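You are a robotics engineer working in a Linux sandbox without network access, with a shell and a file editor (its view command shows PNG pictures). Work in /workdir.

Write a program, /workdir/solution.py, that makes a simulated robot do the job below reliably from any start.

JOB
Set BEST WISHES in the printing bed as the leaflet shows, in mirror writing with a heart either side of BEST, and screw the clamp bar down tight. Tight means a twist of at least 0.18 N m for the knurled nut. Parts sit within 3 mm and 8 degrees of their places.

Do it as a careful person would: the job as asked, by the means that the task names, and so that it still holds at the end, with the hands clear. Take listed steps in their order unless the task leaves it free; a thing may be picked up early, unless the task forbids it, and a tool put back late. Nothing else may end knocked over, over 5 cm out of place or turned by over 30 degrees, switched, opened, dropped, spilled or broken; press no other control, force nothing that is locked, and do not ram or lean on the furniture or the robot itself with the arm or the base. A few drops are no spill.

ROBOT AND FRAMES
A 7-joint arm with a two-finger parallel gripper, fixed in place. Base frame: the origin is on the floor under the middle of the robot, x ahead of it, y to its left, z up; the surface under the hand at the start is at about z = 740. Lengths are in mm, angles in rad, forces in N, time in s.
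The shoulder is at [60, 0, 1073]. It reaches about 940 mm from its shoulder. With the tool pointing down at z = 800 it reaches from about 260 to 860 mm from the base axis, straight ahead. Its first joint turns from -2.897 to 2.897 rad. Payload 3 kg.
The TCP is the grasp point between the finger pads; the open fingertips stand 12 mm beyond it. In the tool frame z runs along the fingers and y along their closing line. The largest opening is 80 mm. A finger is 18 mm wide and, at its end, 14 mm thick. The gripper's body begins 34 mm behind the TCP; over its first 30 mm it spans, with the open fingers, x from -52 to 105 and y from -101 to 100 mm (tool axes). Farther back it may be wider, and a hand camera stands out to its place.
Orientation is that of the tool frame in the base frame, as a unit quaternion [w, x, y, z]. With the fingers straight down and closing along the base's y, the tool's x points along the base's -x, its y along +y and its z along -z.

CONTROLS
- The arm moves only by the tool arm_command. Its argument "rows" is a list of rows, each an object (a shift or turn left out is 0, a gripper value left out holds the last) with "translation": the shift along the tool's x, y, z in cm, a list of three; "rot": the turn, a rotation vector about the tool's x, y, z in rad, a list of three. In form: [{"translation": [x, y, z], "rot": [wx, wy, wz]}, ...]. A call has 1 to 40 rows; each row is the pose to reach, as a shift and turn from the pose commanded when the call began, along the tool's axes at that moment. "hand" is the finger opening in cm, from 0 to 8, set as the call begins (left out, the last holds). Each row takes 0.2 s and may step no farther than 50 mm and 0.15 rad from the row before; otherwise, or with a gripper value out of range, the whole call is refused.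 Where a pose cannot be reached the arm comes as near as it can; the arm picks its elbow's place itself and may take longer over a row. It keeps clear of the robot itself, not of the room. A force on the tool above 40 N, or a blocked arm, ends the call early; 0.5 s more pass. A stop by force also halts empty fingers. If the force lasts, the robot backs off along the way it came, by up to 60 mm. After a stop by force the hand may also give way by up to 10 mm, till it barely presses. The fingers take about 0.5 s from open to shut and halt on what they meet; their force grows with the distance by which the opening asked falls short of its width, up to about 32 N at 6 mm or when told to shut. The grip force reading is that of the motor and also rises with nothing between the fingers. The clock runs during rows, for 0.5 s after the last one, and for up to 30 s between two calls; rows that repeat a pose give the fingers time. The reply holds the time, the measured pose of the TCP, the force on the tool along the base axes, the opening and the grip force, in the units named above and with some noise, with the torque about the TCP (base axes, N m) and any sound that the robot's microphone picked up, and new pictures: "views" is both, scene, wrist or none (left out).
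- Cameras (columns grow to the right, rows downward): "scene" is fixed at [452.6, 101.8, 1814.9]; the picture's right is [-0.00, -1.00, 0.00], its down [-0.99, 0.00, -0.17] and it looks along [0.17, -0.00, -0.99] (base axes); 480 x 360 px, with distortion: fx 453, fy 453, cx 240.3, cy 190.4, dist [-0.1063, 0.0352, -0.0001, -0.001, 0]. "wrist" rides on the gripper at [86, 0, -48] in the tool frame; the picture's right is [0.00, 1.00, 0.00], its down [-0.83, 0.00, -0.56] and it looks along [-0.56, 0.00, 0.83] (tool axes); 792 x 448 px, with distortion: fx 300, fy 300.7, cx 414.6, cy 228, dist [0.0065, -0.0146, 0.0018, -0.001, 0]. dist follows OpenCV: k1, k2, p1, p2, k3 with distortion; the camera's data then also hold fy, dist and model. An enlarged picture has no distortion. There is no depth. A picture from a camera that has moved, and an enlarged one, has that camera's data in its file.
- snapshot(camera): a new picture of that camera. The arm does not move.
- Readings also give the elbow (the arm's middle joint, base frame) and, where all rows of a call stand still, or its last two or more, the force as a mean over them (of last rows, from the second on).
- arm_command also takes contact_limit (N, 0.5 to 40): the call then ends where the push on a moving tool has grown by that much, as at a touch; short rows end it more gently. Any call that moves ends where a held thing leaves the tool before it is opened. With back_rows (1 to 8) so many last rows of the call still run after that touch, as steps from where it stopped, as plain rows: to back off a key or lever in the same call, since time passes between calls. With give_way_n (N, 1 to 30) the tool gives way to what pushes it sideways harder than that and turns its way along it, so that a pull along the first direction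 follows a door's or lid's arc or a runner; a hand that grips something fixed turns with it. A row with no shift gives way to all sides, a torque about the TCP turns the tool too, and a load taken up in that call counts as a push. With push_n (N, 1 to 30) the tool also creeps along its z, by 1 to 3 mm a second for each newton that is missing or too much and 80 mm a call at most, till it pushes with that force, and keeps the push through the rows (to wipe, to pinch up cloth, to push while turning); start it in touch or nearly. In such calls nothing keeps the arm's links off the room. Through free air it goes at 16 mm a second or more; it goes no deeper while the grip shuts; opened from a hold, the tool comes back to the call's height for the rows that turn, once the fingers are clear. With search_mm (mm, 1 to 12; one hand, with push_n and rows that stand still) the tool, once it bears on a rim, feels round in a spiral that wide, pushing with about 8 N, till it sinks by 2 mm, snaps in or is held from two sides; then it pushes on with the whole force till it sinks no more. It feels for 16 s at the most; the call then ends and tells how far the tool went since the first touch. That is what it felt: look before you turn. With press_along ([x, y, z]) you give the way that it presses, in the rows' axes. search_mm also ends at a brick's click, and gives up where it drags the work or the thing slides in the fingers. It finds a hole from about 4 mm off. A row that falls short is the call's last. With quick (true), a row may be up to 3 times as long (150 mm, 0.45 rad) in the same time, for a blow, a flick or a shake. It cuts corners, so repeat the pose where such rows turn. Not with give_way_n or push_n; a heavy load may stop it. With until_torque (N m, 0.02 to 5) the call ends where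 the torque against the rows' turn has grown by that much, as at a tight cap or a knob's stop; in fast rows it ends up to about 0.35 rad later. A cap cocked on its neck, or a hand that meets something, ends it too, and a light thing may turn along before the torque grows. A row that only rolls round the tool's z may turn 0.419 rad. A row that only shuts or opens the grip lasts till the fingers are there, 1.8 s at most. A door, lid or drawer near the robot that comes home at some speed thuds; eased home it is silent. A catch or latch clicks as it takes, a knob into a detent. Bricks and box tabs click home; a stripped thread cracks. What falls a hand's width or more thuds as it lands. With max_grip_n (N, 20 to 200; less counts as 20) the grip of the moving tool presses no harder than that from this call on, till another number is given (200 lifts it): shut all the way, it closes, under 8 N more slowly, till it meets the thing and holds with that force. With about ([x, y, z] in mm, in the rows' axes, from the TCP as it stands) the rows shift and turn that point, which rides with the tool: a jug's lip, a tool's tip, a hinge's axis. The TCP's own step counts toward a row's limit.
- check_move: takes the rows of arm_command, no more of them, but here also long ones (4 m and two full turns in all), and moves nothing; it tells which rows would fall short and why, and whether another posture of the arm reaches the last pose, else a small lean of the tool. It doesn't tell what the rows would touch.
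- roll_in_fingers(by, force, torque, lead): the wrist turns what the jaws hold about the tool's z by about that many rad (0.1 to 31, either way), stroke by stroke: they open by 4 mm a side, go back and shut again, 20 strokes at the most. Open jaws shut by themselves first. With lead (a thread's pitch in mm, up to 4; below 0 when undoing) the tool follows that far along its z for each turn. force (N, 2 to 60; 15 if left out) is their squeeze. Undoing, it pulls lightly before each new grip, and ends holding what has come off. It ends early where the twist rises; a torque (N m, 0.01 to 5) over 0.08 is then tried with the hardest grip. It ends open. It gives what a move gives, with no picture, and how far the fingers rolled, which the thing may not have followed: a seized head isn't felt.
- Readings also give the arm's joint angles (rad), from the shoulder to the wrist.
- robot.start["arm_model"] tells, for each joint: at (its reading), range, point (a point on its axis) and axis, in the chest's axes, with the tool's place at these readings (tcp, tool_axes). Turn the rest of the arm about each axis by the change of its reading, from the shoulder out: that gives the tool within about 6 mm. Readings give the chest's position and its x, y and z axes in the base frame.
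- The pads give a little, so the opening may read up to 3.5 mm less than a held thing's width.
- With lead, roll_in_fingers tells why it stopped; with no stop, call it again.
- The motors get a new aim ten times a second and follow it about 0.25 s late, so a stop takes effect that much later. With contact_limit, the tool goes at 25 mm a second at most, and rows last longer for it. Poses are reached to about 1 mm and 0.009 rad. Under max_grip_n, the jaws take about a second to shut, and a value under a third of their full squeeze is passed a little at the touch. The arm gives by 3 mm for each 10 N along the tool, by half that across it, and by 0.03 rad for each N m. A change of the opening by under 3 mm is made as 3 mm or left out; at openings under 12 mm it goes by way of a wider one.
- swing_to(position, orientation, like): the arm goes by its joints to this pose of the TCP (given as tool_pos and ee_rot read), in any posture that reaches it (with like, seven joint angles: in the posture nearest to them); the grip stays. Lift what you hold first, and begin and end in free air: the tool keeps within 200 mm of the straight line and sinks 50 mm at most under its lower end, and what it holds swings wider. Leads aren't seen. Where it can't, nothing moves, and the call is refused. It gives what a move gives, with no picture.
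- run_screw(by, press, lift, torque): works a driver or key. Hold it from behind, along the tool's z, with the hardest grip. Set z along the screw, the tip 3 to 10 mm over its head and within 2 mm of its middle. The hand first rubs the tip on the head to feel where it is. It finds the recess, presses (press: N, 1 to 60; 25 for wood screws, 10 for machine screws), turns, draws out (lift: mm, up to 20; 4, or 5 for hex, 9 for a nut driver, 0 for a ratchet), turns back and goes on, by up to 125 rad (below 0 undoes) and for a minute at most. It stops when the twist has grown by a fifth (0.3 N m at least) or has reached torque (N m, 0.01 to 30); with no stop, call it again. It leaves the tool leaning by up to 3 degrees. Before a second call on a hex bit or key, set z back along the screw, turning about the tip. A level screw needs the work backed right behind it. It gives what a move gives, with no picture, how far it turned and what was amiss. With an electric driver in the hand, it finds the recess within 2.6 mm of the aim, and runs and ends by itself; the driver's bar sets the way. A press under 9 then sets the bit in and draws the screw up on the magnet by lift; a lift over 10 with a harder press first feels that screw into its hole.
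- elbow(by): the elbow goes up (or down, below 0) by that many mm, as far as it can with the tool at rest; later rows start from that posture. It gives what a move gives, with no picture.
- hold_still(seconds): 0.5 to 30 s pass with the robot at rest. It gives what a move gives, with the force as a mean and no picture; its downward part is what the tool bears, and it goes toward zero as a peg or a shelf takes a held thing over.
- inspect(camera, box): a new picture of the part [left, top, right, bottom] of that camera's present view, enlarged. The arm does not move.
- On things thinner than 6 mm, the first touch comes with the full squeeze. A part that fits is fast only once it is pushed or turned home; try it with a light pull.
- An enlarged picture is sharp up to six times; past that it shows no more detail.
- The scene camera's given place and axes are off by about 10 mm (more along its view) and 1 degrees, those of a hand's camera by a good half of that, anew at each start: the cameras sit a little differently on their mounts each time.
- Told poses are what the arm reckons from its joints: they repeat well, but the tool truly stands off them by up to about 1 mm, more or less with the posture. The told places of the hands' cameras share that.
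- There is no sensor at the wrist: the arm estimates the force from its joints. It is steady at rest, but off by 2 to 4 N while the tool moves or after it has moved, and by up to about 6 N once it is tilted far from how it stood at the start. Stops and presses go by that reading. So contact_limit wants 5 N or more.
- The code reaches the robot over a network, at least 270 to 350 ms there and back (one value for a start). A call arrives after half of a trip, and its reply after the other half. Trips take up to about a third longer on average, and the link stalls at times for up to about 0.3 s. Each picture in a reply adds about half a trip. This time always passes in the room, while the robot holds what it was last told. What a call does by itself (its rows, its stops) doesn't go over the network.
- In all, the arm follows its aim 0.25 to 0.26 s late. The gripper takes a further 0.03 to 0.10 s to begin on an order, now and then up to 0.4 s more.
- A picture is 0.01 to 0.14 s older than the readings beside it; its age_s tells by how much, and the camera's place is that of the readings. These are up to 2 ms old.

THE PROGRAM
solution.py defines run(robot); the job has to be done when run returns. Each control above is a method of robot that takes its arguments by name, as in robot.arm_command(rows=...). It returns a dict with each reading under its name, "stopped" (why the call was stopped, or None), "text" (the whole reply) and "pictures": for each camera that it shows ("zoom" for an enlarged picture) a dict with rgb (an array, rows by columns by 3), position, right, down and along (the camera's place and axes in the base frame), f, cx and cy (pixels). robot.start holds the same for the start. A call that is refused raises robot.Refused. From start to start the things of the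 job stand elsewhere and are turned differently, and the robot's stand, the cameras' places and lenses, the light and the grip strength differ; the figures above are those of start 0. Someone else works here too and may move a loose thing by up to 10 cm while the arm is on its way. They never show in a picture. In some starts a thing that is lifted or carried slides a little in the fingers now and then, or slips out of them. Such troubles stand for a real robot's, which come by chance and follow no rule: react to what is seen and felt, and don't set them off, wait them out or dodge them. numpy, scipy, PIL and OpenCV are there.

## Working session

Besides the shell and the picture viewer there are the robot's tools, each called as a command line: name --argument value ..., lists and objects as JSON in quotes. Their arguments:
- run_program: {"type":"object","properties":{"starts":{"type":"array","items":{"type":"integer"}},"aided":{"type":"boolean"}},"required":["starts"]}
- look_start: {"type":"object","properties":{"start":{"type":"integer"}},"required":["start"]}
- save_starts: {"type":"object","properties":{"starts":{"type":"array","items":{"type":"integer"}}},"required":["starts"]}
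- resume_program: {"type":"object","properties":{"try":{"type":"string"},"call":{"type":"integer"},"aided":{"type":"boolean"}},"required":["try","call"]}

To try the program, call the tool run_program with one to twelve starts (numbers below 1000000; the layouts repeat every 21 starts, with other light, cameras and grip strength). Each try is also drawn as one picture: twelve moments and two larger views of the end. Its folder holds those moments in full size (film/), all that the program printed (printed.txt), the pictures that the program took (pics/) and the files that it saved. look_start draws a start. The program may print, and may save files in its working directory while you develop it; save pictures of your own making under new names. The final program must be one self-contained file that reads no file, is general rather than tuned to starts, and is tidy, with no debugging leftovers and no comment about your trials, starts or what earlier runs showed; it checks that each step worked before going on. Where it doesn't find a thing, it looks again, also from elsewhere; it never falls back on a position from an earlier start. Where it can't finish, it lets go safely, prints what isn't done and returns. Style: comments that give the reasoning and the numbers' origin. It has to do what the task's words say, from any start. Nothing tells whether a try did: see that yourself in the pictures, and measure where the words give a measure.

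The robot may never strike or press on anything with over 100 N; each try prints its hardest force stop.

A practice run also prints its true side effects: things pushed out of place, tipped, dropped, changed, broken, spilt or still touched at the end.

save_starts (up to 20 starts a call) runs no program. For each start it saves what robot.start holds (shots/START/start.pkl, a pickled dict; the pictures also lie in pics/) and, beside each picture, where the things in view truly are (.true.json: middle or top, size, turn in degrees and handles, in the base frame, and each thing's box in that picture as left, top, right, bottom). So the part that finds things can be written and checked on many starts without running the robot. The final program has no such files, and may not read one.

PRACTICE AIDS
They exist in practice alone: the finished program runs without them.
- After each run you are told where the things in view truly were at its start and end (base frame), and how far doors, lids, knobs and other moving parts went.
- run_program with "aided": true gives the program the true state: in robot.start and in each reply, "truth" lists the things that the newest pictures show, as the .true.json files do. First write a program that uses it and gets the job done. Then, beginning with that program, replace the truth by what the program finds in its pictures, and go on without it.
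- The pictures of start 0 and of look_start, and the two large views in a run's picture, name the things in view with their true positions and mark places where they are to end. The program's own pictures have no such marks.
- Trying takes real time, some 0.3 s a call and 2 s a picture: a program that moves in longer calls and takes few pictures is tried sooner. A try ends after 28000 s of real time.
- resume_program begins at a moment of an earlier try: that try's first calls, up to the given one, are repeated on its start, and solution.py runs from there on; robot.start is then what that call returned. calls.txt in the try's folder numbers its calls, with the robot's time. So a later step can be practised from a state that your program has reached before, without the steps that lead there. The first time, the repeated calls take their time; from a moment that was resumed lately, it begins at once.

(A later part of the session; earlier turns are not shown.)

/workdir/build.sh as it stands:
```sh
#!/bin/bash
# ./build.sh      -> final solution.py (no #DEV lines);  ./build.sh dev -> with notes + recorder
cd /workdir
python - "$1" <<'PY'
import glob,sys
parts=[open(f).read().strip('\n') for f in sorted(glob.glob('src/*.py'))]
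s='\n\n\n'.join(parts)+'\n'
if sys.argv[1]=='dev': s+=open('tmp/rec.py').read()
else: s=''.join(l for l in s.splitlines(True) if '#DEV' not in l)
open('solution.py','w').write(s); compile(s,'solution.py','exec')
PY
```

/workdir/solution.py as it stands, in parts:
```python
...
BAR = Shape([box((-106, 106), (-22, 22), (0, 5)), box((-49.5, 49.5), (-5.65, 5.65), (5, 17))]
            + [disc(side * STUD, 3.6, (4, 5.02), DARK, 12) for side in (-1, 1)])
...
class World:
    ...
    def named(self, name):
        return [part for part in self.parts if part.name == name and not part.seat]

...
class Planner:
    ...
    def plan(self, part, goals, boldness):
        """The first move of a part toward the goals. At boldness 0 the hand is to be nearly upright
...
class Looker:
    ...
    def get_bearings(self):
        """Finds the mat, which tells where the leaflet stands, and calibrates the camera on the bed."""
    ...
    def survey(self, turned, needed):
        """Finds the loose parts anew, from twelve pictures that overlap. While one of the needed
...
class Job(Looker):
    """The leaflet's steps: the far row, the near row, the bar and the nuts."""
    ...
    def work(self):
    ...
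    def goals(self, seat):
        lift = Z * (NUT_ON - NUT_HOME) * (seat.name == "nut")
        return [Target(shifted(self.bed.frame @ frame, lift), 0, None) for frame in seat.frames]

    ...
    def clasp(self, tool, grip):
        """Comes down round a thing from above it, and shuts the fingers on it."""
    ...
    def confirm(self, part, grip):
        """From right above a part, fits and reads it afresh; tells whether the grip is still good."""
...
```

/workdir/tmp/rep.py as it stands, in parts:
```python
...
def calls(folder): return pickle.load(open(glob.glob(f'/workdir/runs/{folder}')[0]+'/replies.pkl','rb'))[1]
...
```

```bash
cd /workdir && cat src/g_work.py src/d_arm.py
```

```text
# ---------------------------------------------------------------------------
# Moving about, looking, and finding out where things are.
# ---------------------------------------------------------------------------

SEEN = 0.38         # a part in a picture scores 0.4 to 0.7; anything else stays under a third
WIDE = 80.0         # the fingers' full opening, at which they hide least


def around(place, reach):
    return place + grid((-reach, reach), (-reach, reach), (-15, 15))


def aloof(place, others, distance):
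    return all(math.dist(place[:2], other[:2]) > distance for other in others)


class Looker:
    """Takes the hand safely from pose to pose, and keeps the world up to date with its camera."""

    def __init__(self, robot):
        self.robot, self.arm, self.mount, self.world = robot, Arm(robot), Mount(), World()
        self.lens = robot.start["pictures"]["wrist"]
        self.told = inverse(self.arm.tool) @ View.of(self.lens, self.mount).told
        self.planner = Planner(self.arm.chain, self.world, self.told)
        self.bed, self.mistakes = None, []     # places where a part was taken to be, and wasn't
        self.load, self.grip = None, None       # the part in the fingers, and how they hold it

    # --- moving ---

    def go(self, path, gap=None, **options):
        """Runs a path, with the fingers set to gap mm. Gives the reason of a stop, or None."""
        stop = self.arm.run(path, **options, **({} if gap is None else {"hand": gap / 10}))
        note("   stop", stop[:75], self.arm.reply["force"]) if stop and "torque grew" not in stop else None  #DEV
        if self.load:
            self.load.frame = self.arm.tool @ inverse(self.grip.hold)
            if "left the tool" in (stop or "") or self.arm.gap < (self.grip.width or 12) - 5:
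                name, self.load = self.load.name, None
                raise Setback(f"the {name} has left the fingers")
        return stop

    def level_elbow(self):
        """The elbow sinks sideways as the hand turns; raised, it gives the planned postures."""
        arm = self.arm
        if abs(arm.joints[2]) > 0.4:
            was = arm.joints[2]  #DEV
            now, best = arm.chain.forward([arm.joints, arm.chain.solve([arm.aim])[0][0]])[1][:, 3, 2]
            if best > now + 5:
                arm.restart(self.robot.elbow(by=0.9 * (best - now)))
            note("   elbow %.2f -> %.2f" % (was, arm.joints[2]), round(best - now), arm.reply["stopped"]) if abs(arm.joints[2]) > 0.6 else None  #DEV

    def travel(self, goal, gap=None):
        """Goes to a pose over all that lies about, if need be by way of one nearer to the robot."""
        arm = self.arm
        distance, angle = apart(arm.aim, goal)
        if distance < 15 and angle < 0.2:
            path = between(arm.aim, goal)
        else:
            self.level_elbow()
            path = self.way_to(goal, gap)
        if path is None:
            toward = heading(goal[:3, 3])
            halfway = self.way_to(upright(480 * level(toward) + Z * (MAT_TOP + 220), toward) @ pose(axes=DOWN), gap)
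            note("   detour", halfway is not None)  #DEV
            if halfway and not self.go(halfway, gap):
                self.level_elbow()
                path = self.way_to(goal, gap)
        stop = self.go(path, gap) if path else "there is no free way"
        if stop:
            raise Setback(f"the hand didn't get to {goal[:3, 3].round()}: {stop}")

    def way_to(self, goal, gap):
        load = self.load and (self.load, self.grip.hold)
        return self.planner.route(self.arm.aim, self.arm.joints, goal, gap or self.arm.gap, load)

    # --- looking ---

    def picture(self, points):
        """An enlarged picture of the part of the hand camera's view that holds the points."""
        lens, size = self.lens, np.array(self.lens["rgb"].shape[1::-1])
        seen = carry(inverse(self.arm.tool @ self.told @ self.mount.shift), points)
        pixels = (seen[:, :2] / np.maximum(seen[:, 2:], 20) * lens["f"] + (lens["cx"], lens["cy"])).clip(0, size)
        box = size * np.clip((np.ptp(pixels, axis=0) / size).max(), 0.17, 1)    # sharp up to six times
        corner = ((pixels.min(axis=0) + pixels.max(axis=0) - box) / 2).clip(0, size - box)
        reply = self.robot.inspect(camera="wrist", box=[int(edge) for edge in (*corner, *(corner + box))])
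        view = View.of(reply["pictures"]["zoom"], self.mount)
        self.arm.tool = view.told @ inverse(self.told)
        if self.load:
            self.load.frame = self.arm.tool @ inverse(self.grip.hold)
        return view.but([(hand_shape(self.arm.gap + 2), self.arm.tool)])    # the pads give

    def look(self, points, distance, azimuth, slant, low=0.15):
        """A picture of the points from that distance, looking along the azimuth and slant rad off
        the vertical, or as nearly so as the arm can. They show low rad below the picture's middle,
        out of the fingers' way."""
        middle, camera = points.mean(axis=0), self.told @ self.mount.shift
        tilt = math.acos(camera[2, 2])
        changes = sorted(grid((0, -0.4, 0.4, -0.8, 0.8), (0, 0.15, -0.15, 0.3, -0.3, 0.5)),
                         key=lambda change: abs(change) @ (1, 2))
        tools, back = [], inverse(self.world.leaflet)
        for way, lean in np.array(changes) + (azimuth, slant):
            axes = turn(Z * way) @ turn(-Y * (lean + low - tilt)) @ DOWN
            eye = middle - distance * (level(way) * math.sin(lean) - Z * math.cos(lean))
            if LEAFLET.cast(carry(back, eye), carry(back, middle[None]))[0][0] > 0.98:
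                tools.append(pose(eye - axes @ camera[:3, 3], axes))
        efforts = self.planner.efforts(self.planner.gauge(self.load), tools, [WIDE] * len(tools), least=20)
        if not (efforts < 1.5).any():
            raise Setback(f"there is no view of {middle.round()}")
        self.travel(tools[np.argmax(efforts < 1.5)], None if self.load else WIDE)
        return self.picture(points)

    @property
    def ahead(self):
        """The azimuth from the mat's near edge to its far one."""
        return heading(self.world.mat[:3, 1])

    def overview(self, turned=0.0):
        return self.look(carry(self.world.mat, grid((-560, 560), (-260, 260), [0])), 480, self.ahead + turned, 0.45)

    # --- the mat, the bed and the camera's mount ---

    def get_bearings(self):
        """Finds the mat, which tells where the leaflet stands, and calibrates the camera on the bed."""
        world, pictures = self.world, self.robot.start["pictures"]
        found = find_mat([View.of(picture, self.mount) for picture in pictures.values()])
        for azimuth in (0, 0.8, -0.8, 1.6, -1.6):
            if not found:       # from this height the hand clears the leaflet, wherever that stands
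                goal = upright(430 * level(azimuth) + Z * 1150, azimuth) @ pose(axes=DOWN)
                self.go(between(self.arm.aim, goal), WIDE, views="wrist")
                found = find_mat([View.of(self.arm.reply["pictures"]["wrist"], self.mount)])
        if not found:
            raise Setback("the mat is nowhere to be seen")
        world.mat, views = found[0], []
        for turned in (0, 0.5, -0.5):
            views.append(self.overview(turned))
            world.mat, sides = find_mat(views) or found
            if np.allclose(sides, 2 * MAT_HALF, atol=40) and self.calibrate(views[-1]):
                self.planner = Planner(self.arm.chain, world, self.told @ self.mount.shift)
                world.mat, sides = find_mat(views, 2) or found
                note("mat", world.mat[:3, 3], np.degrees(self.ahead), sides)  #DEV
                return
        raise Setback("the printing bed is nowhere to be seen")

    def calibrate(self, overview):
        """Five pictures of the bed from all round agree only with the mount as it truly is."""
        self.mount.shift = np.eye(4)
        frame = fit([overview], BED, self.world.find_bed(overview)[1], 6, loose((20, 20, 8), (0.01, 0.01, 0.2)))
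        points, views, corners = carry(frame, grid((-125, 125), (-70, 70), [PLATE])), [], []
        for turned, slant, low in ((0, 0.55, 0.25), (-1.5, 0.35, 0.15), (0, 0.1, 0.2), (1.5, 0.6, 0.15), (2.6, 0.2, 0.25)):
            try:
                view = self.look(points, 290, self.ahead + turned, slant, low)
            except Setback:
                continue
            guesses = [nudged(frame, (0, 0, rise, 0, 0, angle)) for rise, angle in grid((-10, 0, 10), (-0.03, 0, 0.03))]
            alone = fit([view], BED, search(view, BED, guesses, 30, 1.5)[0][1], 6, loose(20, 0.03))
            if support([view], BED, alone) > SEEN:
                views.append(view)
                corners.append(view.project(carry(alone, BED.corners)))
        if len(views) < 4:
            return False

        def misses(unknown):
            self.mount.shift = nudged(np.eye(4), unknown[:6])
            points = carry(upright((*unknown[6:8], MAT_TOP), unknown[8]), BED.corners)
            return np.concatenate([view.project(points) - seen for view, seen in zip(views, corners)], axis=None)

        best = least_squares(misses, [*[0] * 6, *frame[:2, 3], heading(frame[:3, 0])], loss="soft_l1", x_scale="jac").x
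        misses(best)
        frame = fit(views, BED, upright((*best[6:8], MAT_TOP), best[8]), 2, loose((9, 9, 0.3), (0.002, 0.002, 0.1)), True)
        note("calibrated", np.array([support([view], BED, frame) for view in views]), frame[:3, 3], difference(self.mount.shift, np.eye(4)) * [1, 1, 1, 1e3, 1e3, 1e3])  #DEV
        if min(support([view], BED, frame) for view in views) > SEEN:
            self.bed = Part("bed", frame)
            self.world.parts = [self.bed]
        return self.bed is not None

    def follow_bed(self, view, frame, reach):
        """Fits the bed near a pose, and tells whether it is there. Its pockets repeat, so a fit
        that strays beyond reach can't be trusted."""
        world, bed, was = self.world, self.bed, self.bed.frame
        world.shift(bed, frame)
        view = view.but(world.covers(bed))
        found = world.refit([view], BED, frame, reach)
        score = support([view], BED, found)
        there = score > SEEN and apart(found, frame)[0] < reach
        note("   bed %.2f" % score, (inverse(was) @ found)[:3, 3], "%.1f deg" % np.degrees(turn_vector(inverse(was) @ found)[2]), "" if there else "LOST")  #DEV
        world.shift(bed, found if there else was)
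        return there

    def locate_bed(self):
        """Finds the bed where it last was, or else anew; gives a close picture of it."""
        frame = self.bed.frame
        for turned in (None, 0, 0.6, -0.6):
            if turned is not None:
                frame = self.world.find_bed(self.overview(turned))[1]
                frame = frame if frame[:3, 0] @ self.bed.frame[:3, 0] > 0 else frame @ HALF_TURN
            view = self.look(carry(frame, grid((-135, 135), (-80, 80), [20])), 270, self.ahead + (turned or 0), 0.3, 0.25)
            guesses = [nudged(frame, (0, 0, 0, 0, 0, angle)) for angle in span(-0.12, 0.12, 0.015)]
            hidden = view.but([(self.load.solid, self.load.frame)] if self.load else [])
            if self.follow_bed(view, search(hidden, BED, guesses, 30, 1.2, -Z)[0][1], 4):
                return view
        raise Setback("the printing bed can't be found")

    # --- the loose parts ---

    def survey(self, turned, needed):
        """Finds the loose parts anew, from twelve pictures that overlap. While one of the needed
        names is missing, what these leave unexplained gets a close look, from the mat outward."""
        world, views = self.world, []
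        for row, y in enumerate((-270, -65, 140)):
            for x in (-390, -130, 130, 390)[::(-1) ** row]:
                points = carry(world.mat, grid((x - 195, x + 195), (y - 125, y + 125), [10]))
                try:
                    views.append(self.look(points, 380, self.ahead + turned, 0.15, 0.22))
                except Setback as setback:
                    print(setback)
        world.strangers = []
        world.map_cloth(views)
        if "bar" in needed:
            self.locate_bar(views)
        for view in views:
            self.notice(view, [place for place in world.unexplained(view) if aloof(place, self.mistakes, 20)])
        places, examined = [place for view in views for place in world.unexplained(view)], []
        for place in sorted(places, key=lambda place: max(0, *(abs(carry(inverse(world.mat), place))[:2] - MAT_HALF))):
            missing = any(len(world.named(name)) < needed.count(name) for name in needed)
            if missing and aloof(place, examined, 25) and aloof(place, world.small_ones(), 15):
                examined.append(place)
                self.examine(place)
        note("found", " ".join("%s(%.0f,%.0f)" % (part.name, *part.middle[:2]) for part in world.parts if not part.seat), "strangers", np.array(world.strangers))  #DEV

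    def notice(self, view, places):
        """Adds the parts that stand upright at these places, in full view."""
        world = self.world
        for place in places:
            if view.shows(around(place, 20)).all() and aloof(place, world.small_ones(), 20):
                score, part = world.standing_at(view, place)
                # On top of other things, a fit at the wrong height can score 0.45.
                enough = SEEN if len(world.levels(place)) == 1 else 0.5
                if score > enough and part.name and world.has_room(part):
                    world.parts.append(part)

    def locate_bar(self, views):
        """The bar may lie aslant over the mat's edge or on other things."""
        rough = self.world.find_bar(views)
        for turned in (0.3, -1.3, 1.9) if rough is not None else ():
            view = self.look(carry(rough, grid((-130, 130), (-55, 55), [8])), 295, heading(rough[:3, 3]) + turned, 0.5)
            view = view.but([(LEAFLET, self.world.leaflet)])
            tilts = grid(span(-0.3, 0.3, 0.15), span(-0.225, 0.225, 0.075), (-0.05, 0, 0.05))
            guesses = search(view, BAR, [rough @ pose(axes=turn(tilt)) for tilt in tilts], 25, 2)[:3]
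            frames = [fit([view], BAR, frame, 6, loose((9, 9, 25), 0.3)) for _, frame in guesses]
            score, part = max((judge([view], BAR, frame) for frame in frames), key=lambda guess: guess[0])
            note("bar %.2f" % score, part.middle, part.frame[2, :3])  #DEV
            if score > 0.5:
                self.world.parts.append(part)
                return

    def examine(self, place):
        """Close looks from several sides at something that a survey couldn't explain."""
        world, views, part = self.world, [], None
        for turned in (0.3, -1.3, 1.7, 3.0):
            try:
                views.append(self.look(around(place, 50), 215, heading(place) + turned, 0.55, 0.1))
            except Setback:
                continue
            if len(views) == 1:
                near = [spot for spot in world.unexplained(views[0].aimed(place, 50, 0.7)) if math.dist(spot, place) < 35]
                count = len(world.parts)
                self.notice(views[0], near)
                note("  examine", place, len(near), [p.name for p in world.parts[count:]])  #DEV
                if not near or len(world.parts) > count:
                    return
                place = np.mean(near, axis=0) - Z * 8
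                continue
            if part:
                score, part = judge([view.but(world.covers()) for view in views], BLOCK, part.frame)
            else:
                score, part = world.lying_at(views[-2:], place)
            part = part if score > 0.44 and world.has_room(part) else None  # the best of thousands of poses
            note("   lying %.2f" % score, part and (part.name, part.middle, part.frame[2, :3]))  #DEV
            if part and part.name:
                break
        if part:
            world.parts.append(part)
        elif BED.distance(carry(inverse(self.bed.frame), place[None]))[0] > 25:
            world.strangers.append(place)
# ---------------------------------------------------------------------------
# The arm: its kinematics, and moves given as poses in the base frame.
# ---------------------------------------------------------------------------

DOWN = np.diag([-1.0, 1.0, -1.0])   # fingers down, camera on the side of the robot
JOINT_MARGIN = 0.07                 # rad kept from the end of each joint's range
LEAST_BEND = 0.74                   # the elbow is stretched at 0.47; this keeps 7 mm of reach


class Setback(Exception):
    """A step didn't work; it can be tried again after a new look."""


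class Chain:
    """The arm's joints after robot.start["arm_model"], for many postures at once."""

    def __init__(self, start):
        model = start["arm_model"]
        chest = pose(start["chest position"], np.array(start["chest axes"]).T)
        self.at = np.array(model["at"])
        self.low, self.high = np.array(model["range"]).T + [[JOINT_MARGIN], [-JOINT_MARGIN]]
        self.low[3] = LEAST_BEND
        self.points = carry(chest, model["point"])
        self.axes = unit(model["axis"]) @ chest[:3, :3].T
        self.tool = chest @ pose(model["tcp"], squared(np.array(model["tool_axes"]).T))
        self.cross = np.cross(np.eye(3), self.axes[:, None])

    def forward(self, joints):
        """The tool's poses, and a point on each joint's axis with that axis."""
        angle = (np.atleast_2d(joints) - self.at)[..., None, None]
        links = np.tile(np.eye(4), (len(angle), 7, 1, 1))
        links[..., :3, :3] += (np.sin(angle) * self.cross
                               + (1 - np.cos(angle)) * (self.cross @ self.cross))
        links[..., :3, 3] = self.points - np.einsum("njab,jb->nja", links[..., :3, :3], self.points)
        for j in range(1, 7):
            links[:, j] = links[:, j - 1] @ links[:, j]
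        points = np.einsum("njab,jb->nja", links[..., :3, :3], self.points) + links[..., :3, 3]
        axes = np.einsum("njab,jb->nja", links[..., :3, :3], self.axes)
        return links[:, 6] @ self.tool, points, axes

    def step(self, joints, goals, wish):
        """One least-squares step toward the goals, with the spare freedom spent on wish.
        Also gives the error before the step: 300 mm count as much as 1 rad."""
        tools, points, axes = self.forward(joints)
        twist = Rotation.from_matrix(goals[:, :3, :3] @ tools[:, :3, :3].transpose(0, 2, 1))
        error = np.c_[(goals - tools)[:, :3, 3] / 300, twist.as_rotvec()]
        rates = np.concatenate([np.cross(axes, tools[:, None, :3, 3] - points) / 300, axes], axis=2)
        solver = rates @ np.linalg.inv(rates.transpose(0, 2, 1) @ rates + 1e-4 * np.eye(6))
        move = wish + np.einsum("njk,nk->nj", solver, error - np.einsum("njk,nj->nk", rates, wish))
        move /= np.maximum(np.abs(move).max(axis=1, keepdims=True) / 0.4, 1)
        return joints + move, np.linalg.norm(error, axis=1)

    def solve(self, goals):
        """Postures with the elbow up for these poses, and how strained each is (inf: none)."""
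        goals = np.asarray(goals)
        joints = np.tile([0, 0.6, 0, 1.8, 0, 0.8, 0.0], (len(goals), 1))
        joints[:, 0] = np.arctan2(goals[:, 1, 3], goals[:, 0, 3] - self.points[0, 0])
        rest = self.forward(joints)[0][:, :3, :3].transpose(0, 2, 1) @ goals[:, :3, :3]
        roll = np.arctan2(rest[:, 1, 0] - rest[:, 0, 1], rest[:, 0, 0] + rest[:, 1, 1])
        middle = (self.low[6] + self.high[6]) / 2
        joints[:, 6] = wrap(roll - middle) + middle
        for count in range(30):
            wish = 0.5 * (np.maximum(self.low + 0.25 - joints, 0)
                          - np.maximum(joints - self.high + 0.25, 0))
            wish[:, 2] -= 0.25 * joints[:, 2]
            joints, error = self.step(joints, goals, wish * (count < 24))
            joints = np.clip(joints, self.low, self.high)
        room = np.minimum(joints - self.low, self.high - joints)
        strain = np.maximum(0.3 - room, 0).sum(axis=1) * 3 + 0.3 * np.abs(joints[:, 2])
        return joints, np.where(error < 0.003, strain, np.inf)

    def follow(self, joints, path):
        """The postures along a path of close poses, moving the joints least as the robot does;
        None if a joint would run out of its range."""
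        joints, out = np.array([joints], float), []
        low = np.minimum(self.low - 0.04, joints[0] - 0.02)
        high = np.maximum(self.high + 0.04, joints[0] + 0.02)
        for goal in path:
            for _ in range(3):
                joints, error = self.step(joints, goal[None], 0 * joints)
            if error[0] > 0.005 or (joints < low).any() or (joints > high).any():
                return None
            out.append(joints[0])
        return np.array(out)


def between(a, b, reach=45.0, angle=0.135):
    """Poses on the straight way from a to b (b included), at most this far apart; a row may
    step 50 mm and 0.15 rad."""
    twist = turn_vector(b[:3, :3] @ a[:3, :3].T)
    way = np.r_[b[:3, 3] - a[:3, 3], twist]
    count = max(1, math.ceil(np.linalg.norm(way[:3]) / reach),
                math.ceil(np.linalg.norm(twist) / angle))
    return [nudged(a, way * k / count) for k in range(1, count + 1)]


def through(poses, **pace):
    return [p for a, b in zip(poses, poses[1:]) for p in between(a, b, **pace)]


class Arm:
    """Sends poses as rows. Rows count from the commanded pose, which the robot doesn't tell
    and which its sticking joints miss by up to 1 mm, so a Kalman filter keeps track of it."""

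    SCATTER = np.diag([0.5 ** 2] * 3 + [0.004 ** 2] * 3)

    def __init__(self, robot):
        self.robot = robot
        self.chain = Chain(robot.start)
        self.read(robot.start)
        self.aim, self.doubt = self.tool, self.SCATTER

    def read(self, reply):
        self.reply = reply
        w, x, y, z = reply["ee_rot"]
        self.tool = pose(reply["tool_pos"], Rotation.from_quat([x, y, z, w]).as_matrix())
        self.joints = np.array(reply["joint angles"])
        self.gap = reply["finger_gap"]
        return reply

    def restart(self, reply):
        """After a stop or one of the robot's own motions, the command is the measured pose."""
        self.read(reply)
        self.aim, self.doubt = self.tool, 3 * self.SCATTER
        return reply

    def run(self, path, **options):
        """Goes through poses that are a row apart. Gives the reason of a stop, or None."""
        path = list(path)
        while path:
            # A call has 40 rows at most, and its turns have to stay under half a circle.
            count = 1
            while count < min(len(path), 40) and apart(self.aim, path[count])[1] < 2.8:
                count += 1
            part, path = path[:count], path[count:]
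            steps = [inverse(self.aim) @ goal for goal in part]
            rows = [{"translation": (step[:3, 3] / 10).tolist(), "rot": turn_vector(step).tolist()}
                    for step in steps]
            reply = self.read(self.robot.arm_command(rows=rows, **options))
            if reply["stopped"] or apart(self.tool, part[-1])[0] > 8:
                self.restart(reply)
                return reply["stopped"] or "the arm fell short"
            self.track(part[-1], settled=not (path or "contact_limit" in options or "until_torque" in options))
        return None

    def track(self, goal, settled):
        """Only a pose measured at the end of a free move tells something of the command."""
        spread = np.eye(6)
        spread[:3, 3:] = np.cross(goal[:3, 3] - self.aim[:3, 3], np.eye(3))
        self.aim = goal
        self.doubt = spread @ self.doubt @ spread.T + 0.01 * self.SCATTER
        if settled:
            gain = self.doubt @ np.linalg.inv(self.doubt + self.SCATTER)
            miss = np.r_[(self.tool - goal)[:3, 3], turn_vector(self.tool[:3, :3] @ goal[:3, :3].T)]
            self.aim = nudged(goal, gain @ miss)
            self.doubt = self.doubt - gain @ self.doubt
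```

```bash
cd /workdir && cat tmp/rep.py && cat tmp/rec.py && ls runs | tail -20 && ls runs/028_start9 && grep -n "stop" runs/028_start9/log.txt | head -20
```

```text
# offline replay of a dev try with the solution.py of that try; hook(job,call) lets me stop at a call
import pickle,sys,os,json,glob,time
import numpy as np, cv2
class Stop(BaseException): pass
def replay(folder,upto,quiet=True):
    """returns (namespace, job, last view) just when call number upto+1 would be made"""
    d=glob.glob(f'/workdir/runs/{folder}')[0]; start,calls=pickle.load(open(d+'/replies.pkl','rb'))
    F=files(folder)
    def fill(r,n):
        for k,p in r['pictures'].items(): p['rgb']=cv2.imread(F[n] if n else f'{d}/pics/000_{k}.png')[:,:,::-1].copy()
        return r
    class R:
        class Refused(Exception): pass
        n=0
        def __getattr__(s,name):
            def call(**kw):
                if s.n>=upto: raise Stop
                nm,k,r=calls[s.n]; s.n+=1
                assert nm==name,(s.n,nm,name)
                if isinstance(r,str): raise s.Refused(r)
                return fill(r,s.n)
            return call
    r=R(); r.start=fill(start,0)
    ns={}; exec(open(d+'/solution.py').read(),ns); job=ns['Job'](r)
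    if not quiet: ns['note']=print
    try: job.work()
    except Stop: pass
    return ns,job
def calls(folder): return pickle.load(open(glob.glob(f'/workdir/runs/{folder}')[0]+'/replies.pkl','rb'))[1]
def files(folder):
    d=glob.glob(f'/workdir/runs/{folder}')[0]
    fs=sorted((f for f in glob.glob(d+'/pics/*.png') if '/000_' not in f),key=lambda f:int(os.path.basename(f).split('_')[0]))
    return dict(zip([i+1 for i,c in enumerate(calls(folder)) if not isinstance(c[2],str) and c[2]['pictures']],fs))
def show(folder,ns,cols=2,sc=.8):
    F=files(folder); ims=[]
    for n in ns:
        im=cv2.resize(cv2.imread(F[n]),None,fx=sc,fy=sc,interpolation=cv2.INTER_AREA); cv2.putText(im,str(n),(4,16),0,.6,(0,255,255),2); ims.append(im)
    h=max(i.shape[0] for i in ims); w=max(i.shape[1] for i in ims)
    ims=[cv2.copyMakeBorder(i,0,h-i.shape[0],0,w-i.shape[1],0) for i in ims]
    while len(ims)%cols: ims.append(ims[0]*0)
    cv2.imwrite('/workdir/tmp/a.png',np.vstack([np.hstack(ims[i:i+cols]) for i in range(0,len(ims),cols)]))
if __name__=='__main__': show(sys.argv[1],list(map(int,sys.argv[4:])),int(sys.argv[2]),float(sys.argv[3]))


np.set_printoptions(precision=1, suppress=True, linewidth=200)
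_LOG = []
def note(*a):
    _LOG.append(" ".join(map(str, a)))
_run = run
def run(robot):
    import pickle, time, traceback, builtins
    calls = []
    def strip(r):
        r = dict(r); r["pictures"] = {k: {a: b for a, b in p.items() if a != "rgb"} for k, p in (r.get("pictures") or {}).items()}
        return r
    class Rec:
        Refused = robot.Refused
        start = robot.start
        def __getattr__(self, name):
            def call(**kw):
                try:
                    r = getattr(robot, name)(**kw)
                except robot.Refused as e:
                    calls.append((name, kw, str(e))); raise
                calls.append((name, kw, strip(r))); return r
            return call
    def both(*a):
        note("##", "call", len(calls), *a); builtins.print(*a)
    globals()["print"] = both
    t = time.process_time()
    try:
        _run(Rec())
    except Exception:
        both(traceback.format_exc())
    both("cpu %.0f calls %d" % (time.process_time() - t, len(calls)))
    pickle.dump((strip(robot.start), calls), open("replies.pkl", "wb"))
    open("log.txt", "w").write("\n".join(_LOG) + "\n")
023_start2
024_start2
024_start4
025_start3
025_start5
025_start7
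025_start8
026_start10
026_start11
026_start12
026_start13
026_start6
026_start9
027_start20
028_start13
028_start14
028_start15
028_start16
028_start20
028_start9
calls.txt
film
film.png
log.txt
pics
printed.txt
replies.pkl
solution.py
21:   stop stopped in row 9: the force on the tool changed by as much as was asked; th [0.4, 2.7, 0.0]
30:   stop stopped in row 9: the force on the tool changed by as much as was asked; th [2.2, 2.6, 2.7]
39:   stop stopped in row 9: the force on the tool changed by as much as was asked; th [0.6, -0.6, 2.1]
64:   stop stopped in row 9: the force on the tool changed by as much as was asked; th [0.5, 1.1, 4.0]
68:move I [616.3 594.9 763. ] w16/25 [ 0.   0.9 24.9] lean 15>15 stop t=298
77:   stop stopped in row 9: the force on the tool changed by as much as was asked; th [1.3, -0.8, 3.7]
86:   stop stopped in row 9: the force on the tool changed by as much as was asked; th [0.1, 1.1, 1.4]
95:   stop stopped in row 7: the force on the tool changed by as much as was asked; th [0.0, 2.8, 0.6]
100:   stop stopped in row 6: the force on the tool changed by as much as was asked; th [1.2, 0.3, 0.5]
105:   stop stopped in row 9: the force on the tool changed by as much as was asked; th [1.1, -0.2, 3.6]
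114:   stop stopped in row 9: the force on the tool changed by as much as was asked; th [0.8, 3.5, 3.3]
131:   stop stopped in row 10: the force on the tool changed by as much as was asked; t [1.7, -1.8, 3.3]
133:   feel [701.7, 197.2, 789.8] [2.4, 1.5, -1.7] stopped in row 3: it sank and bears again, or is held from t
137:   stop stopped in row 1: the force on the tool passed its limit at 40 N (the readi [2.0, 1.6, 0.3]
145:   stop stopped in row 5: the force on the tool changed by as much as was asked; th [-0.1, 0.8, 2.6]
147:   feel [704.4, 107.0, 791.9] [-0.1, 2.2, 2.7] stopped in row 3: it sank and bears again, or is held from t
166:move nut [781.5 490.5 755. ] w26.2/35 [-3.9 -3.9 18.5] lean 30>30 stop t=818
175:   stop stopped in row 5: the force on the tool changed by as much as was asked; th [0.7, 0.9, 3.6]
```

```bash
cd /workdir/tmp && python - <<'E'
import glob,os
from rep import calls
for d in sorted(glob.glob('/workdir/runs/02[3-8]_*')):
    f=os.path.basename(d)
    try: C=calls(f)
    except Exception as e: continue
    for i,(n,k,r) in enumerate(C):
        if n=='arm_command' and abs(k.get('hand',0)-1.6)<1e-6 and i and not isinstance(C[i-1][2],str) and C[i-1][2].get('finger_gap',99)<13:
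            p=C[i-1][2]
            print(f,i+1,'gap',p['finger_gap'],'->',r['finger_gap'],'F',p['force'],r['force'],'grip',p['gripper_force'],r['gripper_force'],'dt %.2f'%(r['clock']-p['clock']),'z',p['tool_pos'][2],r['tool_pos'][2],(r['stopped'] or '')[:20])
C=calls('028_start9')
for i,(n,k,r) in enumerate(C):
    if not isinstance(r,str) and '40 N' in (r.get('stopped') or ''): print(r['text'][:1200])
E
```

```text
023_start0 647 gap 11.7 -> 15.6 F [-2.8, -0.9, 3.7] [-2.0, 0.3, 0.8] grip 31.9 0.0 dt 2.20 z 786.9 786.8 
024_start2 302 gap 11.8 -> 15.7 F [-1.5, 0.6, 0.6] [-2.1, -1.2, 0.1] grip 32.3 0.0 dt 1.20 z 785.3 785.2 
024_start4 300 gap 11.6 -> 15.6 F [0.3, -0.2, 4.9] [0.4, 0.0, -0.4] grip 38.7 0.0 dt 2.00 z 784.8 784.8 
025_start3 264 gap 11.6 -> 15.6 F [-0.8, -2.2, -0.3] [0.2, -2.4, 0.6] grip 29.2 0.1 dt 1.70 z 785.4 785.4 
025_start5 324 gap 11.7 -> 15.6 F [-3.2, -0.1, 4.6] [-0.4, 1.1, 2.3] grip 35.4 0.1 dt 1.60 z 784.6 784.5 
025_start7 255 gap 11.8 -> 15.7 F [-2.1, 0.2, 5.1] [-1.1, 1.1, 0.7] grip 33.6 0.1 dt 1.60 z 785.3 785.3 
025_start8 265 gap 11.7 -> 15.7 F [-0.5, -1.9, 2.4] [0.1, -1.3, -0.3] grip 28.2 0.0 dt 2.10 z 784.1 784.0 
026_start10 248 gap 11.5 -> 15.8 F [-0.2, 0.1, 2.2] [-0.9, 0.2, -0.5] grip 27.5 0.0 dt 2.00 z 785.0 785.0 
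026_start11 425 gap 11.7 -> 15.7 F [-0.9, -0.9, 3.4] [2.0, 0.3, 0.9] grip 30.9 0.2 dt 2.40 z 784.7 784.7 
026_start12 294 gap 11.7 -> 15.7 F [-0.1, -0.3, 1.0] [1.2, 1.0, 0.0] grip 26.8 0.2 dt 1.30 z 785.3 785.3 
026_start6 313 gap 11.6 -> 15.8 F [-1.7, 0.8, 1.6] [-2.0, 0.9, 1.0] grip 30.1 0.1 dt 1.60 z 784.8 784.8 
028_start13 278 gap 11.6 -> 15.5 F [-0.4, 0.8, -1.2] [-0.4, 1.1, -1.8] grip 42.0 0.2 dt 1.20 z 785.5 785.4 
028_start14 277 gap 11.6 -> 15.6 F [-1.1, 0.6, 3.2] [-0.2, -0.1, -0.7] grip 35.4 0.1 dt 2.30 z 784.6 784.5 
028_start15 276 gap 11.6 -> 18.4 F [-1.9, -0.2, 1.0] [0.3, -2.6, -1.6] grip 38.2 0.1 dt 1.90 z 784.5 785.4 stopped in row 1: th
028_start16 288 gap 11.8 -> 15.8 F [0.1, -0.8, 1.2] [-0.2, 1.6, 1.7] grip 29.6 0.0 dt 1.70 z 785.0 784.7 
028_start20 341 gap 11.6 -> 15.7 F [-1.2, -1.2, 1.2] [0.0, -1.2, 0.3] grip 25.7 0.0 dt 1.50 z 785.7 785.7 
028_start9 274 gap 11.5 -> 16.6 F [0.1, 1.3, 3.8] [2.0, 1.6, 0.3] grip 28.1 0.1 dt 1.90 z 789.6 789.6 stopped in row 1: th
clock: 562.6
tool_pos: [702.3, 198.4, 789.6]
ee_rot: [0.001, 0.716, -0.698, 0.001]
force: [2.0, 1.6, 0.3]
mean force: [-1.0, 1.25, 3.72]
moment: [-0.25, 0.19, 0.15]
finger_gap: 16.6
gripper_force: 0.1
joint angles: [0.36, 0.768, -0.066, 1.695, 0.07, 0.681, -1.339]
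elbow: [322.9, 92.9, 1243.1]
joints allow a turn about the tool's z of: [3.84, -2.793]
chest position: [-0.1, 0.0, 1073.0]
chest axes: [[1.0, 0.0, 0.0], [0.0, 1.0, 0.0], [0.0, 0.0, 1.0]]
stops so far: 1, the hardest at 40 N
stopped in row 1: the force on the tool passed its limit at 40 N (the readings are from after the stop); the commanded pose is now the measured one
```

```bash
cd /workdir && sed -n 122,142p runs/028_start9/log.txt | cut -c1-200; echo; grep -n -B12 -A4 "passed its limit" runs/028_start15/log.txt | cut -c1-200; cd tmp; python - <<'E'
from rep import calls
for f,a,b in (('028_start9',270,278),('028_start15',272,280)):
    C=calls(f)
    for i in range(a,b):
        n,k,r=C[i]
        print(f,i+1,n,{x:(len(y) if x=='rows' else y) for x,y in k.items()},r.get('finger_gap'),r.get('tool_pos'),r.get('force'),r.get('gripper_force'),(r.get('stopped') or '')[:50])
E
```

```text
   bed 0.61 [ 0.3 -0.3  0.1] 0.1 deg 
   lowered miss [-0.3 -0.  -0.2] short 0.1 [0.0, 2.2, 5.1]
   bed 0.66 [-0.3  0.3 -0.1] -0.0 deg 
   home S 0.70 [0.4 0.2 0.4] [1.5 8.2 1.4] 
move bar [529.1 198.3 757.6] w11.3/16 [ 0.   0.  18.8] lean 1>0 seat t=522
   hover bar 0.71 [-0.6  0.6 -1. ] 1.1 deg [0 0 0]
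   clasp 11.8 [-0.6  0.4 -0.2]
   load 0.72 [-0.4 -0.1 -0.4] 0.4 | 0.75 [-0.6 -0.2 -0.7] 0.2 | 11.8 
   bed 0.59 [ 0.3 -0.7  0.1] -0.1 deg 
   stop stopped in row 10: the force on the tool changed by as much as was asked; t [1.7, -1.8, 3.3]
   lowered miss [-0.1 -0.4 -0.5] short 5.7 [1.7, -1.8, 3.3]
   feel [701.7, 197.2, 789.8] [2.4, 1.5, -1.7] stopped in row 3: it sank and bears again, or is held from t
   load 0.37 [-0.4 -0.3  0.6] -0.9 | 0.69 [ 1.2 -0.1  4.7] -0.3 | 11.5 SLID
   bed 0.68 [ 1.3 -1.2  0. ] -0.2 deg 
   lowered miss [-0.4 -0.   0.6] short 0.9 [0.1, 1.3, 3.8]
   stop stopped in row 1: the force on the tool passed its limit at 40 N (the readi [2.0, 1.6, 0.3]
   bed 0.66 [-0.3  0.1 -0.1] 0.0 deg 
   home bar 0.68 [-0.   0.   0.8] [0 0 0] 
move nut [ 685.  -172.9  755. ] w26.2/35 [ 0.   0.  14.5] lean 0>0 seat t=564
   hover nut 0.72 [ 0.3 -0.   0.1] 3.3 deg [0 0 0]
   clasp 24.8 [ 0.1  0.  -0. ]

119-   clasp 17.2 [ 0.1 -0.5 -0.2]
120-   load 0.64 [-0.1  0.2 -0.2] -0.1 | 0.64 [-0.1  0.2 -0.4] -1.5 | 17.2 
121-   bed 0.68 [1.1 0.2 0.1] -0.0 deg 
122-   lowered miss [ 0.1 -0.1 -0.2] short 0.2 [-1.2, -0.2, 2.8]
123-   bed 0.67 [ 0.1  0.1 -0.1] -0.0 deg 
124-   home S 0.64 [-0.2 -0.4  0.1] [1.2 7.7 0.8] 
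125-move bar [532.3  69.5 753.7] w11.3/16 [ 0.   0.  18.8] lean 10>0 seat t=568
126-   hover bar 0.71 [-1.   1.4  0.8] 2.0 deg [0 0 0]
127-   clasp 11.6 [-0.7 -0.1 -0.3]
128-   load 0.66 [-0.  -0.2 -0.5] -0.3 | 0.67 [ 0.1 -0.2 -0.6] -0.3 | 11.6 
129-   bed 0.70 [-1.3 -0.3  0. ] -0.0 deg 
130-   lowered miss [-0.   0.2  0.1] short 0.6 [-1.9, -0.2, 1.0]
131:   stop stopped in row 1: the force on the tool passed its limit at 40 N (the readi [0.3, -2.6, -1.6]
132-   bed 0.63 [-0.2 -0.  -0.1] 0.0 deg 
133-   home bar 0.67 [0.8 0.5 0.1] [0 0 0] 
134-move nut [ 710.1 -255.   755. ] w26.2/35 [ 0.   0.  14.5] lean 0>0 seat t=598
135-   hover nut 0.81 [-0.4  1.2  0.1] 3.9 deg [0 0 0]
028_start9 271 arm_command {'rows': 1} 11.5 [703.4, 198.1, 826.7] [1.9, 2.1, -2.6] 28.2 
028_start9 272 arm_command {'rows': 4, 'contact_limit': 7} 11.5 [702.6, 198.0, 805.4] [-0.4, 1.2, -0.2] 27.8 
028_start9 273 arm_command {'rows': 11, 'contact_limit': 7} 11.5 [702.2, 198.4, 789.6] [0.1, 1.3, 3.8] 28.1 
028_start9 274 arm_command {'rows': 1, 'hand': 1.6} 16.6 [702.3, 198.4, 789.6] [2.0, 1.6, 0.3] 0.1 stopped in row 1: the force on the tool passed its
028_start9 275 arm_command {'rows': 3} 19.5 [702.0, 198.2, 831.8] [1.0, 0.5, 0.0] 0.1 
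028_start9 276 inspect {'camera': 'wrist', 'box': [73, 0, 764, 391]} None None None None 
028_start9 277 arm_command {'rows': 24, 'hand': 3.5200000000000005} 35.5 [684.5, -173.4, 804.6] [0.5, 4.4, 2.2] 0.1 
028_start9 278 inspect {'camera': 'wrist', 'box': [216, 151, 620, 380]} None None None None 
028_start15 273 arm_command {'rows': 1} 11.6 [765.6, 99.9, 821.9] [0.6, -2.1, -1.5] 38.1 
028_start15 274 arm_command {'rows': 4, 'contact_limit': 7} 11.6 [765.4, 99.4, 801.1] [0.0, -0.5, -2.4] 38.6 
028_start15 275 arm_command {'rows': 11, 'contact_limit': 7} 11.6 [765.6, 100.0, 784.5] [-1.9, -0.2, 1.0] 38.2 
028_start15 276 arm_command {'rows': 1, 'hand': 1.6} 18.4 [765.8, 100.2, 785.4] [0.3, -2.6, -1.6] 0.1 stopped in row 1: the force on the tool passed its
028_start15 277 arm_command {'rows': 3} 18.4 [765.1, 100.0, 826.7] [0.0, -1.3, -1.4] 0.1 
028_start15 278 inspect {'camera': 'wrist', 'box': [98, 0, 759, 373]} None None None None 
028_start15 279 arm_command {'rows': 24, 'hand': 3.5200000000000005} 35.6 [710.4, -255.2, 804.9] [0.2, 0.0, -1.7] 0.1 
028_start15 280 inspect {'camera': 'wrist', 'box': [235, 128, 616, 344]} None None None None 
```

```bash
cd /workdir && ./build.sh && cat >> solution.py <<'E'


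def run(robot):
    job = Job(robot)
    job.get_bearings()
    job.survey(0, ["bar"])
    part = job.world.named("bar")[0]
    seat = job.steps[2][0]
    grip, target = job.planner.plan(part, job.goals(seat), 1)
    job.confirm(part, grip)
    job.clasp(part.frame @ grip.hold, grip)
    for gap in (1.3, 1.47, 1.6, 1.8, 2.0, 2.5):
        out = []
        for k in range(6):
            a = robot.arm_command(rows=[{}], hand=0)
            b = robot.arm_command(rows=[{}], hand=gap)
            out.append("%.1f/%.1f/%.1f" % (a["finger_gap"], b["clock"] - a["clock"], b["finger_gap"]))
        print("still", gap, *out)
        out = []
        for k in range(6):
            a = robot.arm_command(rows=[{}], hand=0)
            b = robot.arm_command(rows=[{"translation": [0.05 * (-1) ** k, 0, 0]}], hand=gap)
            c = robot.hold_still(seconds=0.5)
            out.append("%.1f/%.1f/%.1f" % (b["clock"] - a["clock"], b["finger_gap"], c["finger_gap"]))
        print("moving", gap, *out)
    print(b["text"])
E
```

```text
(no output)
```

run_program --starts '[1]'

```text
start 1: the program ran to its end; ended at 318 s after 223 calls; force stops 1, the hardest at 40 N; side effects: type bar is still touched; picture: runs/029_start1/film.png
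truly, at the start (base frame, mm): printing bed middle [701.0, 47.0, 763.0], turned -89.0 degrees; heart block middle [690.0, -132.0, 764.0], turned -121.0 degrees; letter b block middle [644.0, 309.0, 764.0], turned -90.0 degrees; letter e block middle [725.0, 282.0, 764.0], turned 70.0 degrees; letter s block middle [511.0, -166.0, 764.0], turned 72.0 degrees; letter t block middle [765.0, -252.0, 764.0], turned -171.0 degrees; heart block middle [666.0, 236.0, 764.0], turned -171.0 degrees; letter w block middle [568.0, -232.0, 764.0], turned 136.0 degrees; letter i block middle [625.0, 416.0, 764.0], turned 159.0 degrees; letter s block middle [744.0, -107.0, 764.0], turned 23.0 degrees; letter h block middle [664.0, -202.0, 764.0], turned 24.0 degrees; letter e block middle [785.0, 187.0, 764.0], turned -164.0 degrees; letter s block middle [585.0, 125.0, 764.0], turned -47.0 degrees; clamp bar middle [498.0, 209.0, 756.0], turned 85.0 degrees; knurled nut middle [677.0, 405.0, 755.0], turned -148.0 degrees; knurled nut middle [808.0, -190.0, 755.0], turned -63.0 degrees
truly, at the end (base frame, mm): printing bed middle [701.0, 47.0, 763.0], turned -89.0 degrees; heart block middle [690.0, -132.0, 764.0], turned -121.0 degrees; letter b block middle [644.0, 309.0, 764.0], turned -90.0 degrees; letter e block middle [726.0, 282.0, 764.0], turned 70.0 degrees; letter s block middle [511.0, -166.0, 764.0], turned 72.0 degrees; letter t block middle [765.0, -252.0, 764.0], turned -171.0 degrees; heart block middle [667.0, 236.0, 764.0], turned -171.0 degrees; letter w block middle [568.0, -232.0, 764.0], turned 136.0 degrees; letter i block middle [625.0, 416.0, 764.0], turned 159.0 degrees; letter s block middle [744.0, -107.0, 764.0], turned 23.0 degrees; letter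 h block middle [664.0, -202.0, 764.0], turned 24.0 degrees; letter e block middle [785.0, 187.0, 764.0], turned -164.0 degrees; letter s block middle [585.0, 125.0, 764.0], turned -47.0 degrees; clamp bar middle [496.0, 205.0, 756.0], turned 85.0 degrees; knurled nut middle [677.0, 405.0, 755.0], turned -149.0 degrees; knurled nut middle [809.0, -190.0, 755.0], turned -63.0 degrees
still 1.3 11.6/1.6/12.7 11.6/1.5/12.7 11.6/1.5/12.7 11.6/1.6/12.7 11.6/1.5/12.7 11.6/1.5/12.7
moving 1.3 1.6/12.7/12.7 1.5/12.7/12.7 1.5/12.7/12.7 1.5/12.7/12.7 1.6/12.7/12.7 1.5/12.7/12.7
still 1.47 11.6/1.5/14.6 11.6/1.5/14.7 11.6/1.0/21.6 11.6/1.5/14.6 11.6/1.5/14.6 11.6/1.2/14.6
moving 1.47 1.5/14.6/14.6 1.5/14.6/14.6 1.5/14.6/14.6 1.5/14.6/14.6 1.5/14.6/14.6 1.4/14.6/14.6
still 1.6 11.6/1.2/15.6 11.6/1.2/15.6 11.6/1.2/15.6 11.6/1.2/15.6 11.6/1.4/15.6 11.6/1.1/15.6
moving 1.6 1.2/15.6/15.6 1.2/15.6/15.6 1.2/15.6/15.6 1.2/15.6/15.6 1.2/15.6/15.6 1.2/15.6/15.6
still 1.8 11.6/1.2/17.6 11.6/1.2/17.6 11.6/1.2/17.6 11.6/1.2/17.6 11.6/1.5/17.6 11.6/1.5/17.6
moving 1.8 1.4/17.6/17.6 1.2/17.6/17.6 1.2/17.6/17.6 1.2/17.6/17.6 1.2/17.6/17.6 1.2/17.6/17.6
still 2.0 11.6/1.2/19.6 11.6/1.5/19.6 11.6/1.5/19.6 11.6/1.1/19.6 11.6/1.2/19.6 11.6/1.5/19.6
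moving 2.0 1.5/19.6/19.6 1.1/19.6/19.6 1.2/19.6/19.6 1.5/19.6/19.6 1.2/19.6/19.6 1.5/19.6/19.6
still 2.5 11.6/1.2/24.6 11.6/1.2/24.6 11.6/1.0/24.6 11.6/1.2/24.6 11.6/1.1/24.6 11.6/1.2/24.6
moving 2.5 1.2/24.6/24.6 1.0/24.6/24.6 1.2/24.6/24.6 1.2/24.6/24.6 1.0/24.6/24.6 1.2/24.6/24.6
clock: 316.2
tool_pos: [496.5, 208.8, 766.9]
ee_rot: [-0.004, -0.677, 0.736, 0.001]
force: [0.7, -0.8, 0.0]
moment: [0.04, 0.1, -0.11]
finger_gap: 24.6
gripper_force: 0.0
joint angles: [0.161, 0.469, 0.23, 2.398, -0.347, 0.309, -0.791]
elbow: [269.1, 53.1, 1318.0]
joints allow a turn about the tool's z of: [3.84, -3.316]
chest position: [-0.1, -0.1, 1073.0]
chest axes: [[1.0, 0.0, 0.0], [0.0, 1.0, 0.0], [0.0, 0.0, 1.0]]
stops so far: 1, the hardest at 40 N
```

```bash
cd /workdir && ls runs/029_start1; grep -n -i "stop" runs/029_start1/calls.txt | head; sed -n 50,100p runs/029_start1/calls.txt | cut -c1-200
```

```text
calls.txt
film
film.png
pics
printed.txt
solution.py
50 99.4 s arm_command
51 101.0 s arm_command
52 102.2 s arm_command
53 103.7 s arm_command
54 104.9 s arm_command
55 106.4 s arm_command
56 107.4 s arm_command
57 109.0 s arm_command
58 110.3 s hold_still
59 111.5 s arm_command
60 113.0 s arm_command
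61 114.3 s hold_still
62 115.5 s arm_command
63 117.0 s arm_command
64 118.3 s hold_still
65 119.5 s arm_command
66 121.0 s arm_command
67 122.3 s hold_still
68 123.5 s arm_command
69 125.1 s arm_command
70 126.4 s hold_still
71 127.6 s arm_command
72 129.1 s arm_command
73 130.4 s hold_still
74 131.4 s arm_command
75 132.9 s arm_command
76 134.1 s arm_command
77 135.6 s arm_command
78 136.9 s arm_command
79 137.9 s arm_command
80 139.3 s arm_command
81 140.8 s arm_command
82 142.0 s arm_command
83 143.5 s arm_command
84 144.7 s arm_command
85 145.9 s arm_command
86 147.1 s arm_command
87 148.6 s arm_command
88 149.9 s hold_still
89 151.1 s arm_command
90 152.6 s arm_command
91 153.8 s hold_still
92 155.0 s arm_command
93 156.5 s arm_command
94 157.8 s hold_still
95 159.0 s arm_command
96 160.5 s arm_command
97 161.8 s hold_still
98 163.0 s arm_command
99 164.5 s arm_command
100 165.8 s hold_still
```

```bash
cd /workdir && ./build.sh && cat >> solution.py <<'E'


class Done(BaseException):
    pass


class Test(Job):
    def release(self, part, seat, gap=None):
        if part.shape is not BAR:
            return super().release(part, seat, gap)
        robot = self.robot
        for name, grip, gap in (("A", 200, 1.6), ("B", 20, 1.6), ("C", 200, 1.8)):
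            out = []
            for k in range(50):
                a = robot.arm_command(rows=[{}], hand=0, max_grip_n=grip)
                b = robot.arm_command(rows=[{}], hand=gap)
                out.append("%.1f" % (b["clock"] - a["clock"]))
                if a["stopped"] or b["stopped"] or abs(b["finger_gap"] - 10 * gap) > 0.6:
                    c = robot.hold_still(seconds=0.5)
                    print(name, k, a["finger_gap"], a["gripper_force"], b["finger_gap"], c["finger_gap"], out[-1], bool(a["stopped"]), (b["stopped"] or "")[:60], b["force"], b.get("mean force"))
            print(name, a["finger_gap"], a["gripper_force"], sorted(collections.Counter(out).items()))
        raise Done


def run(robot):
    try:
        Test(robot).work()
    except Done:
        pass
E
```

```text
(no output)
```

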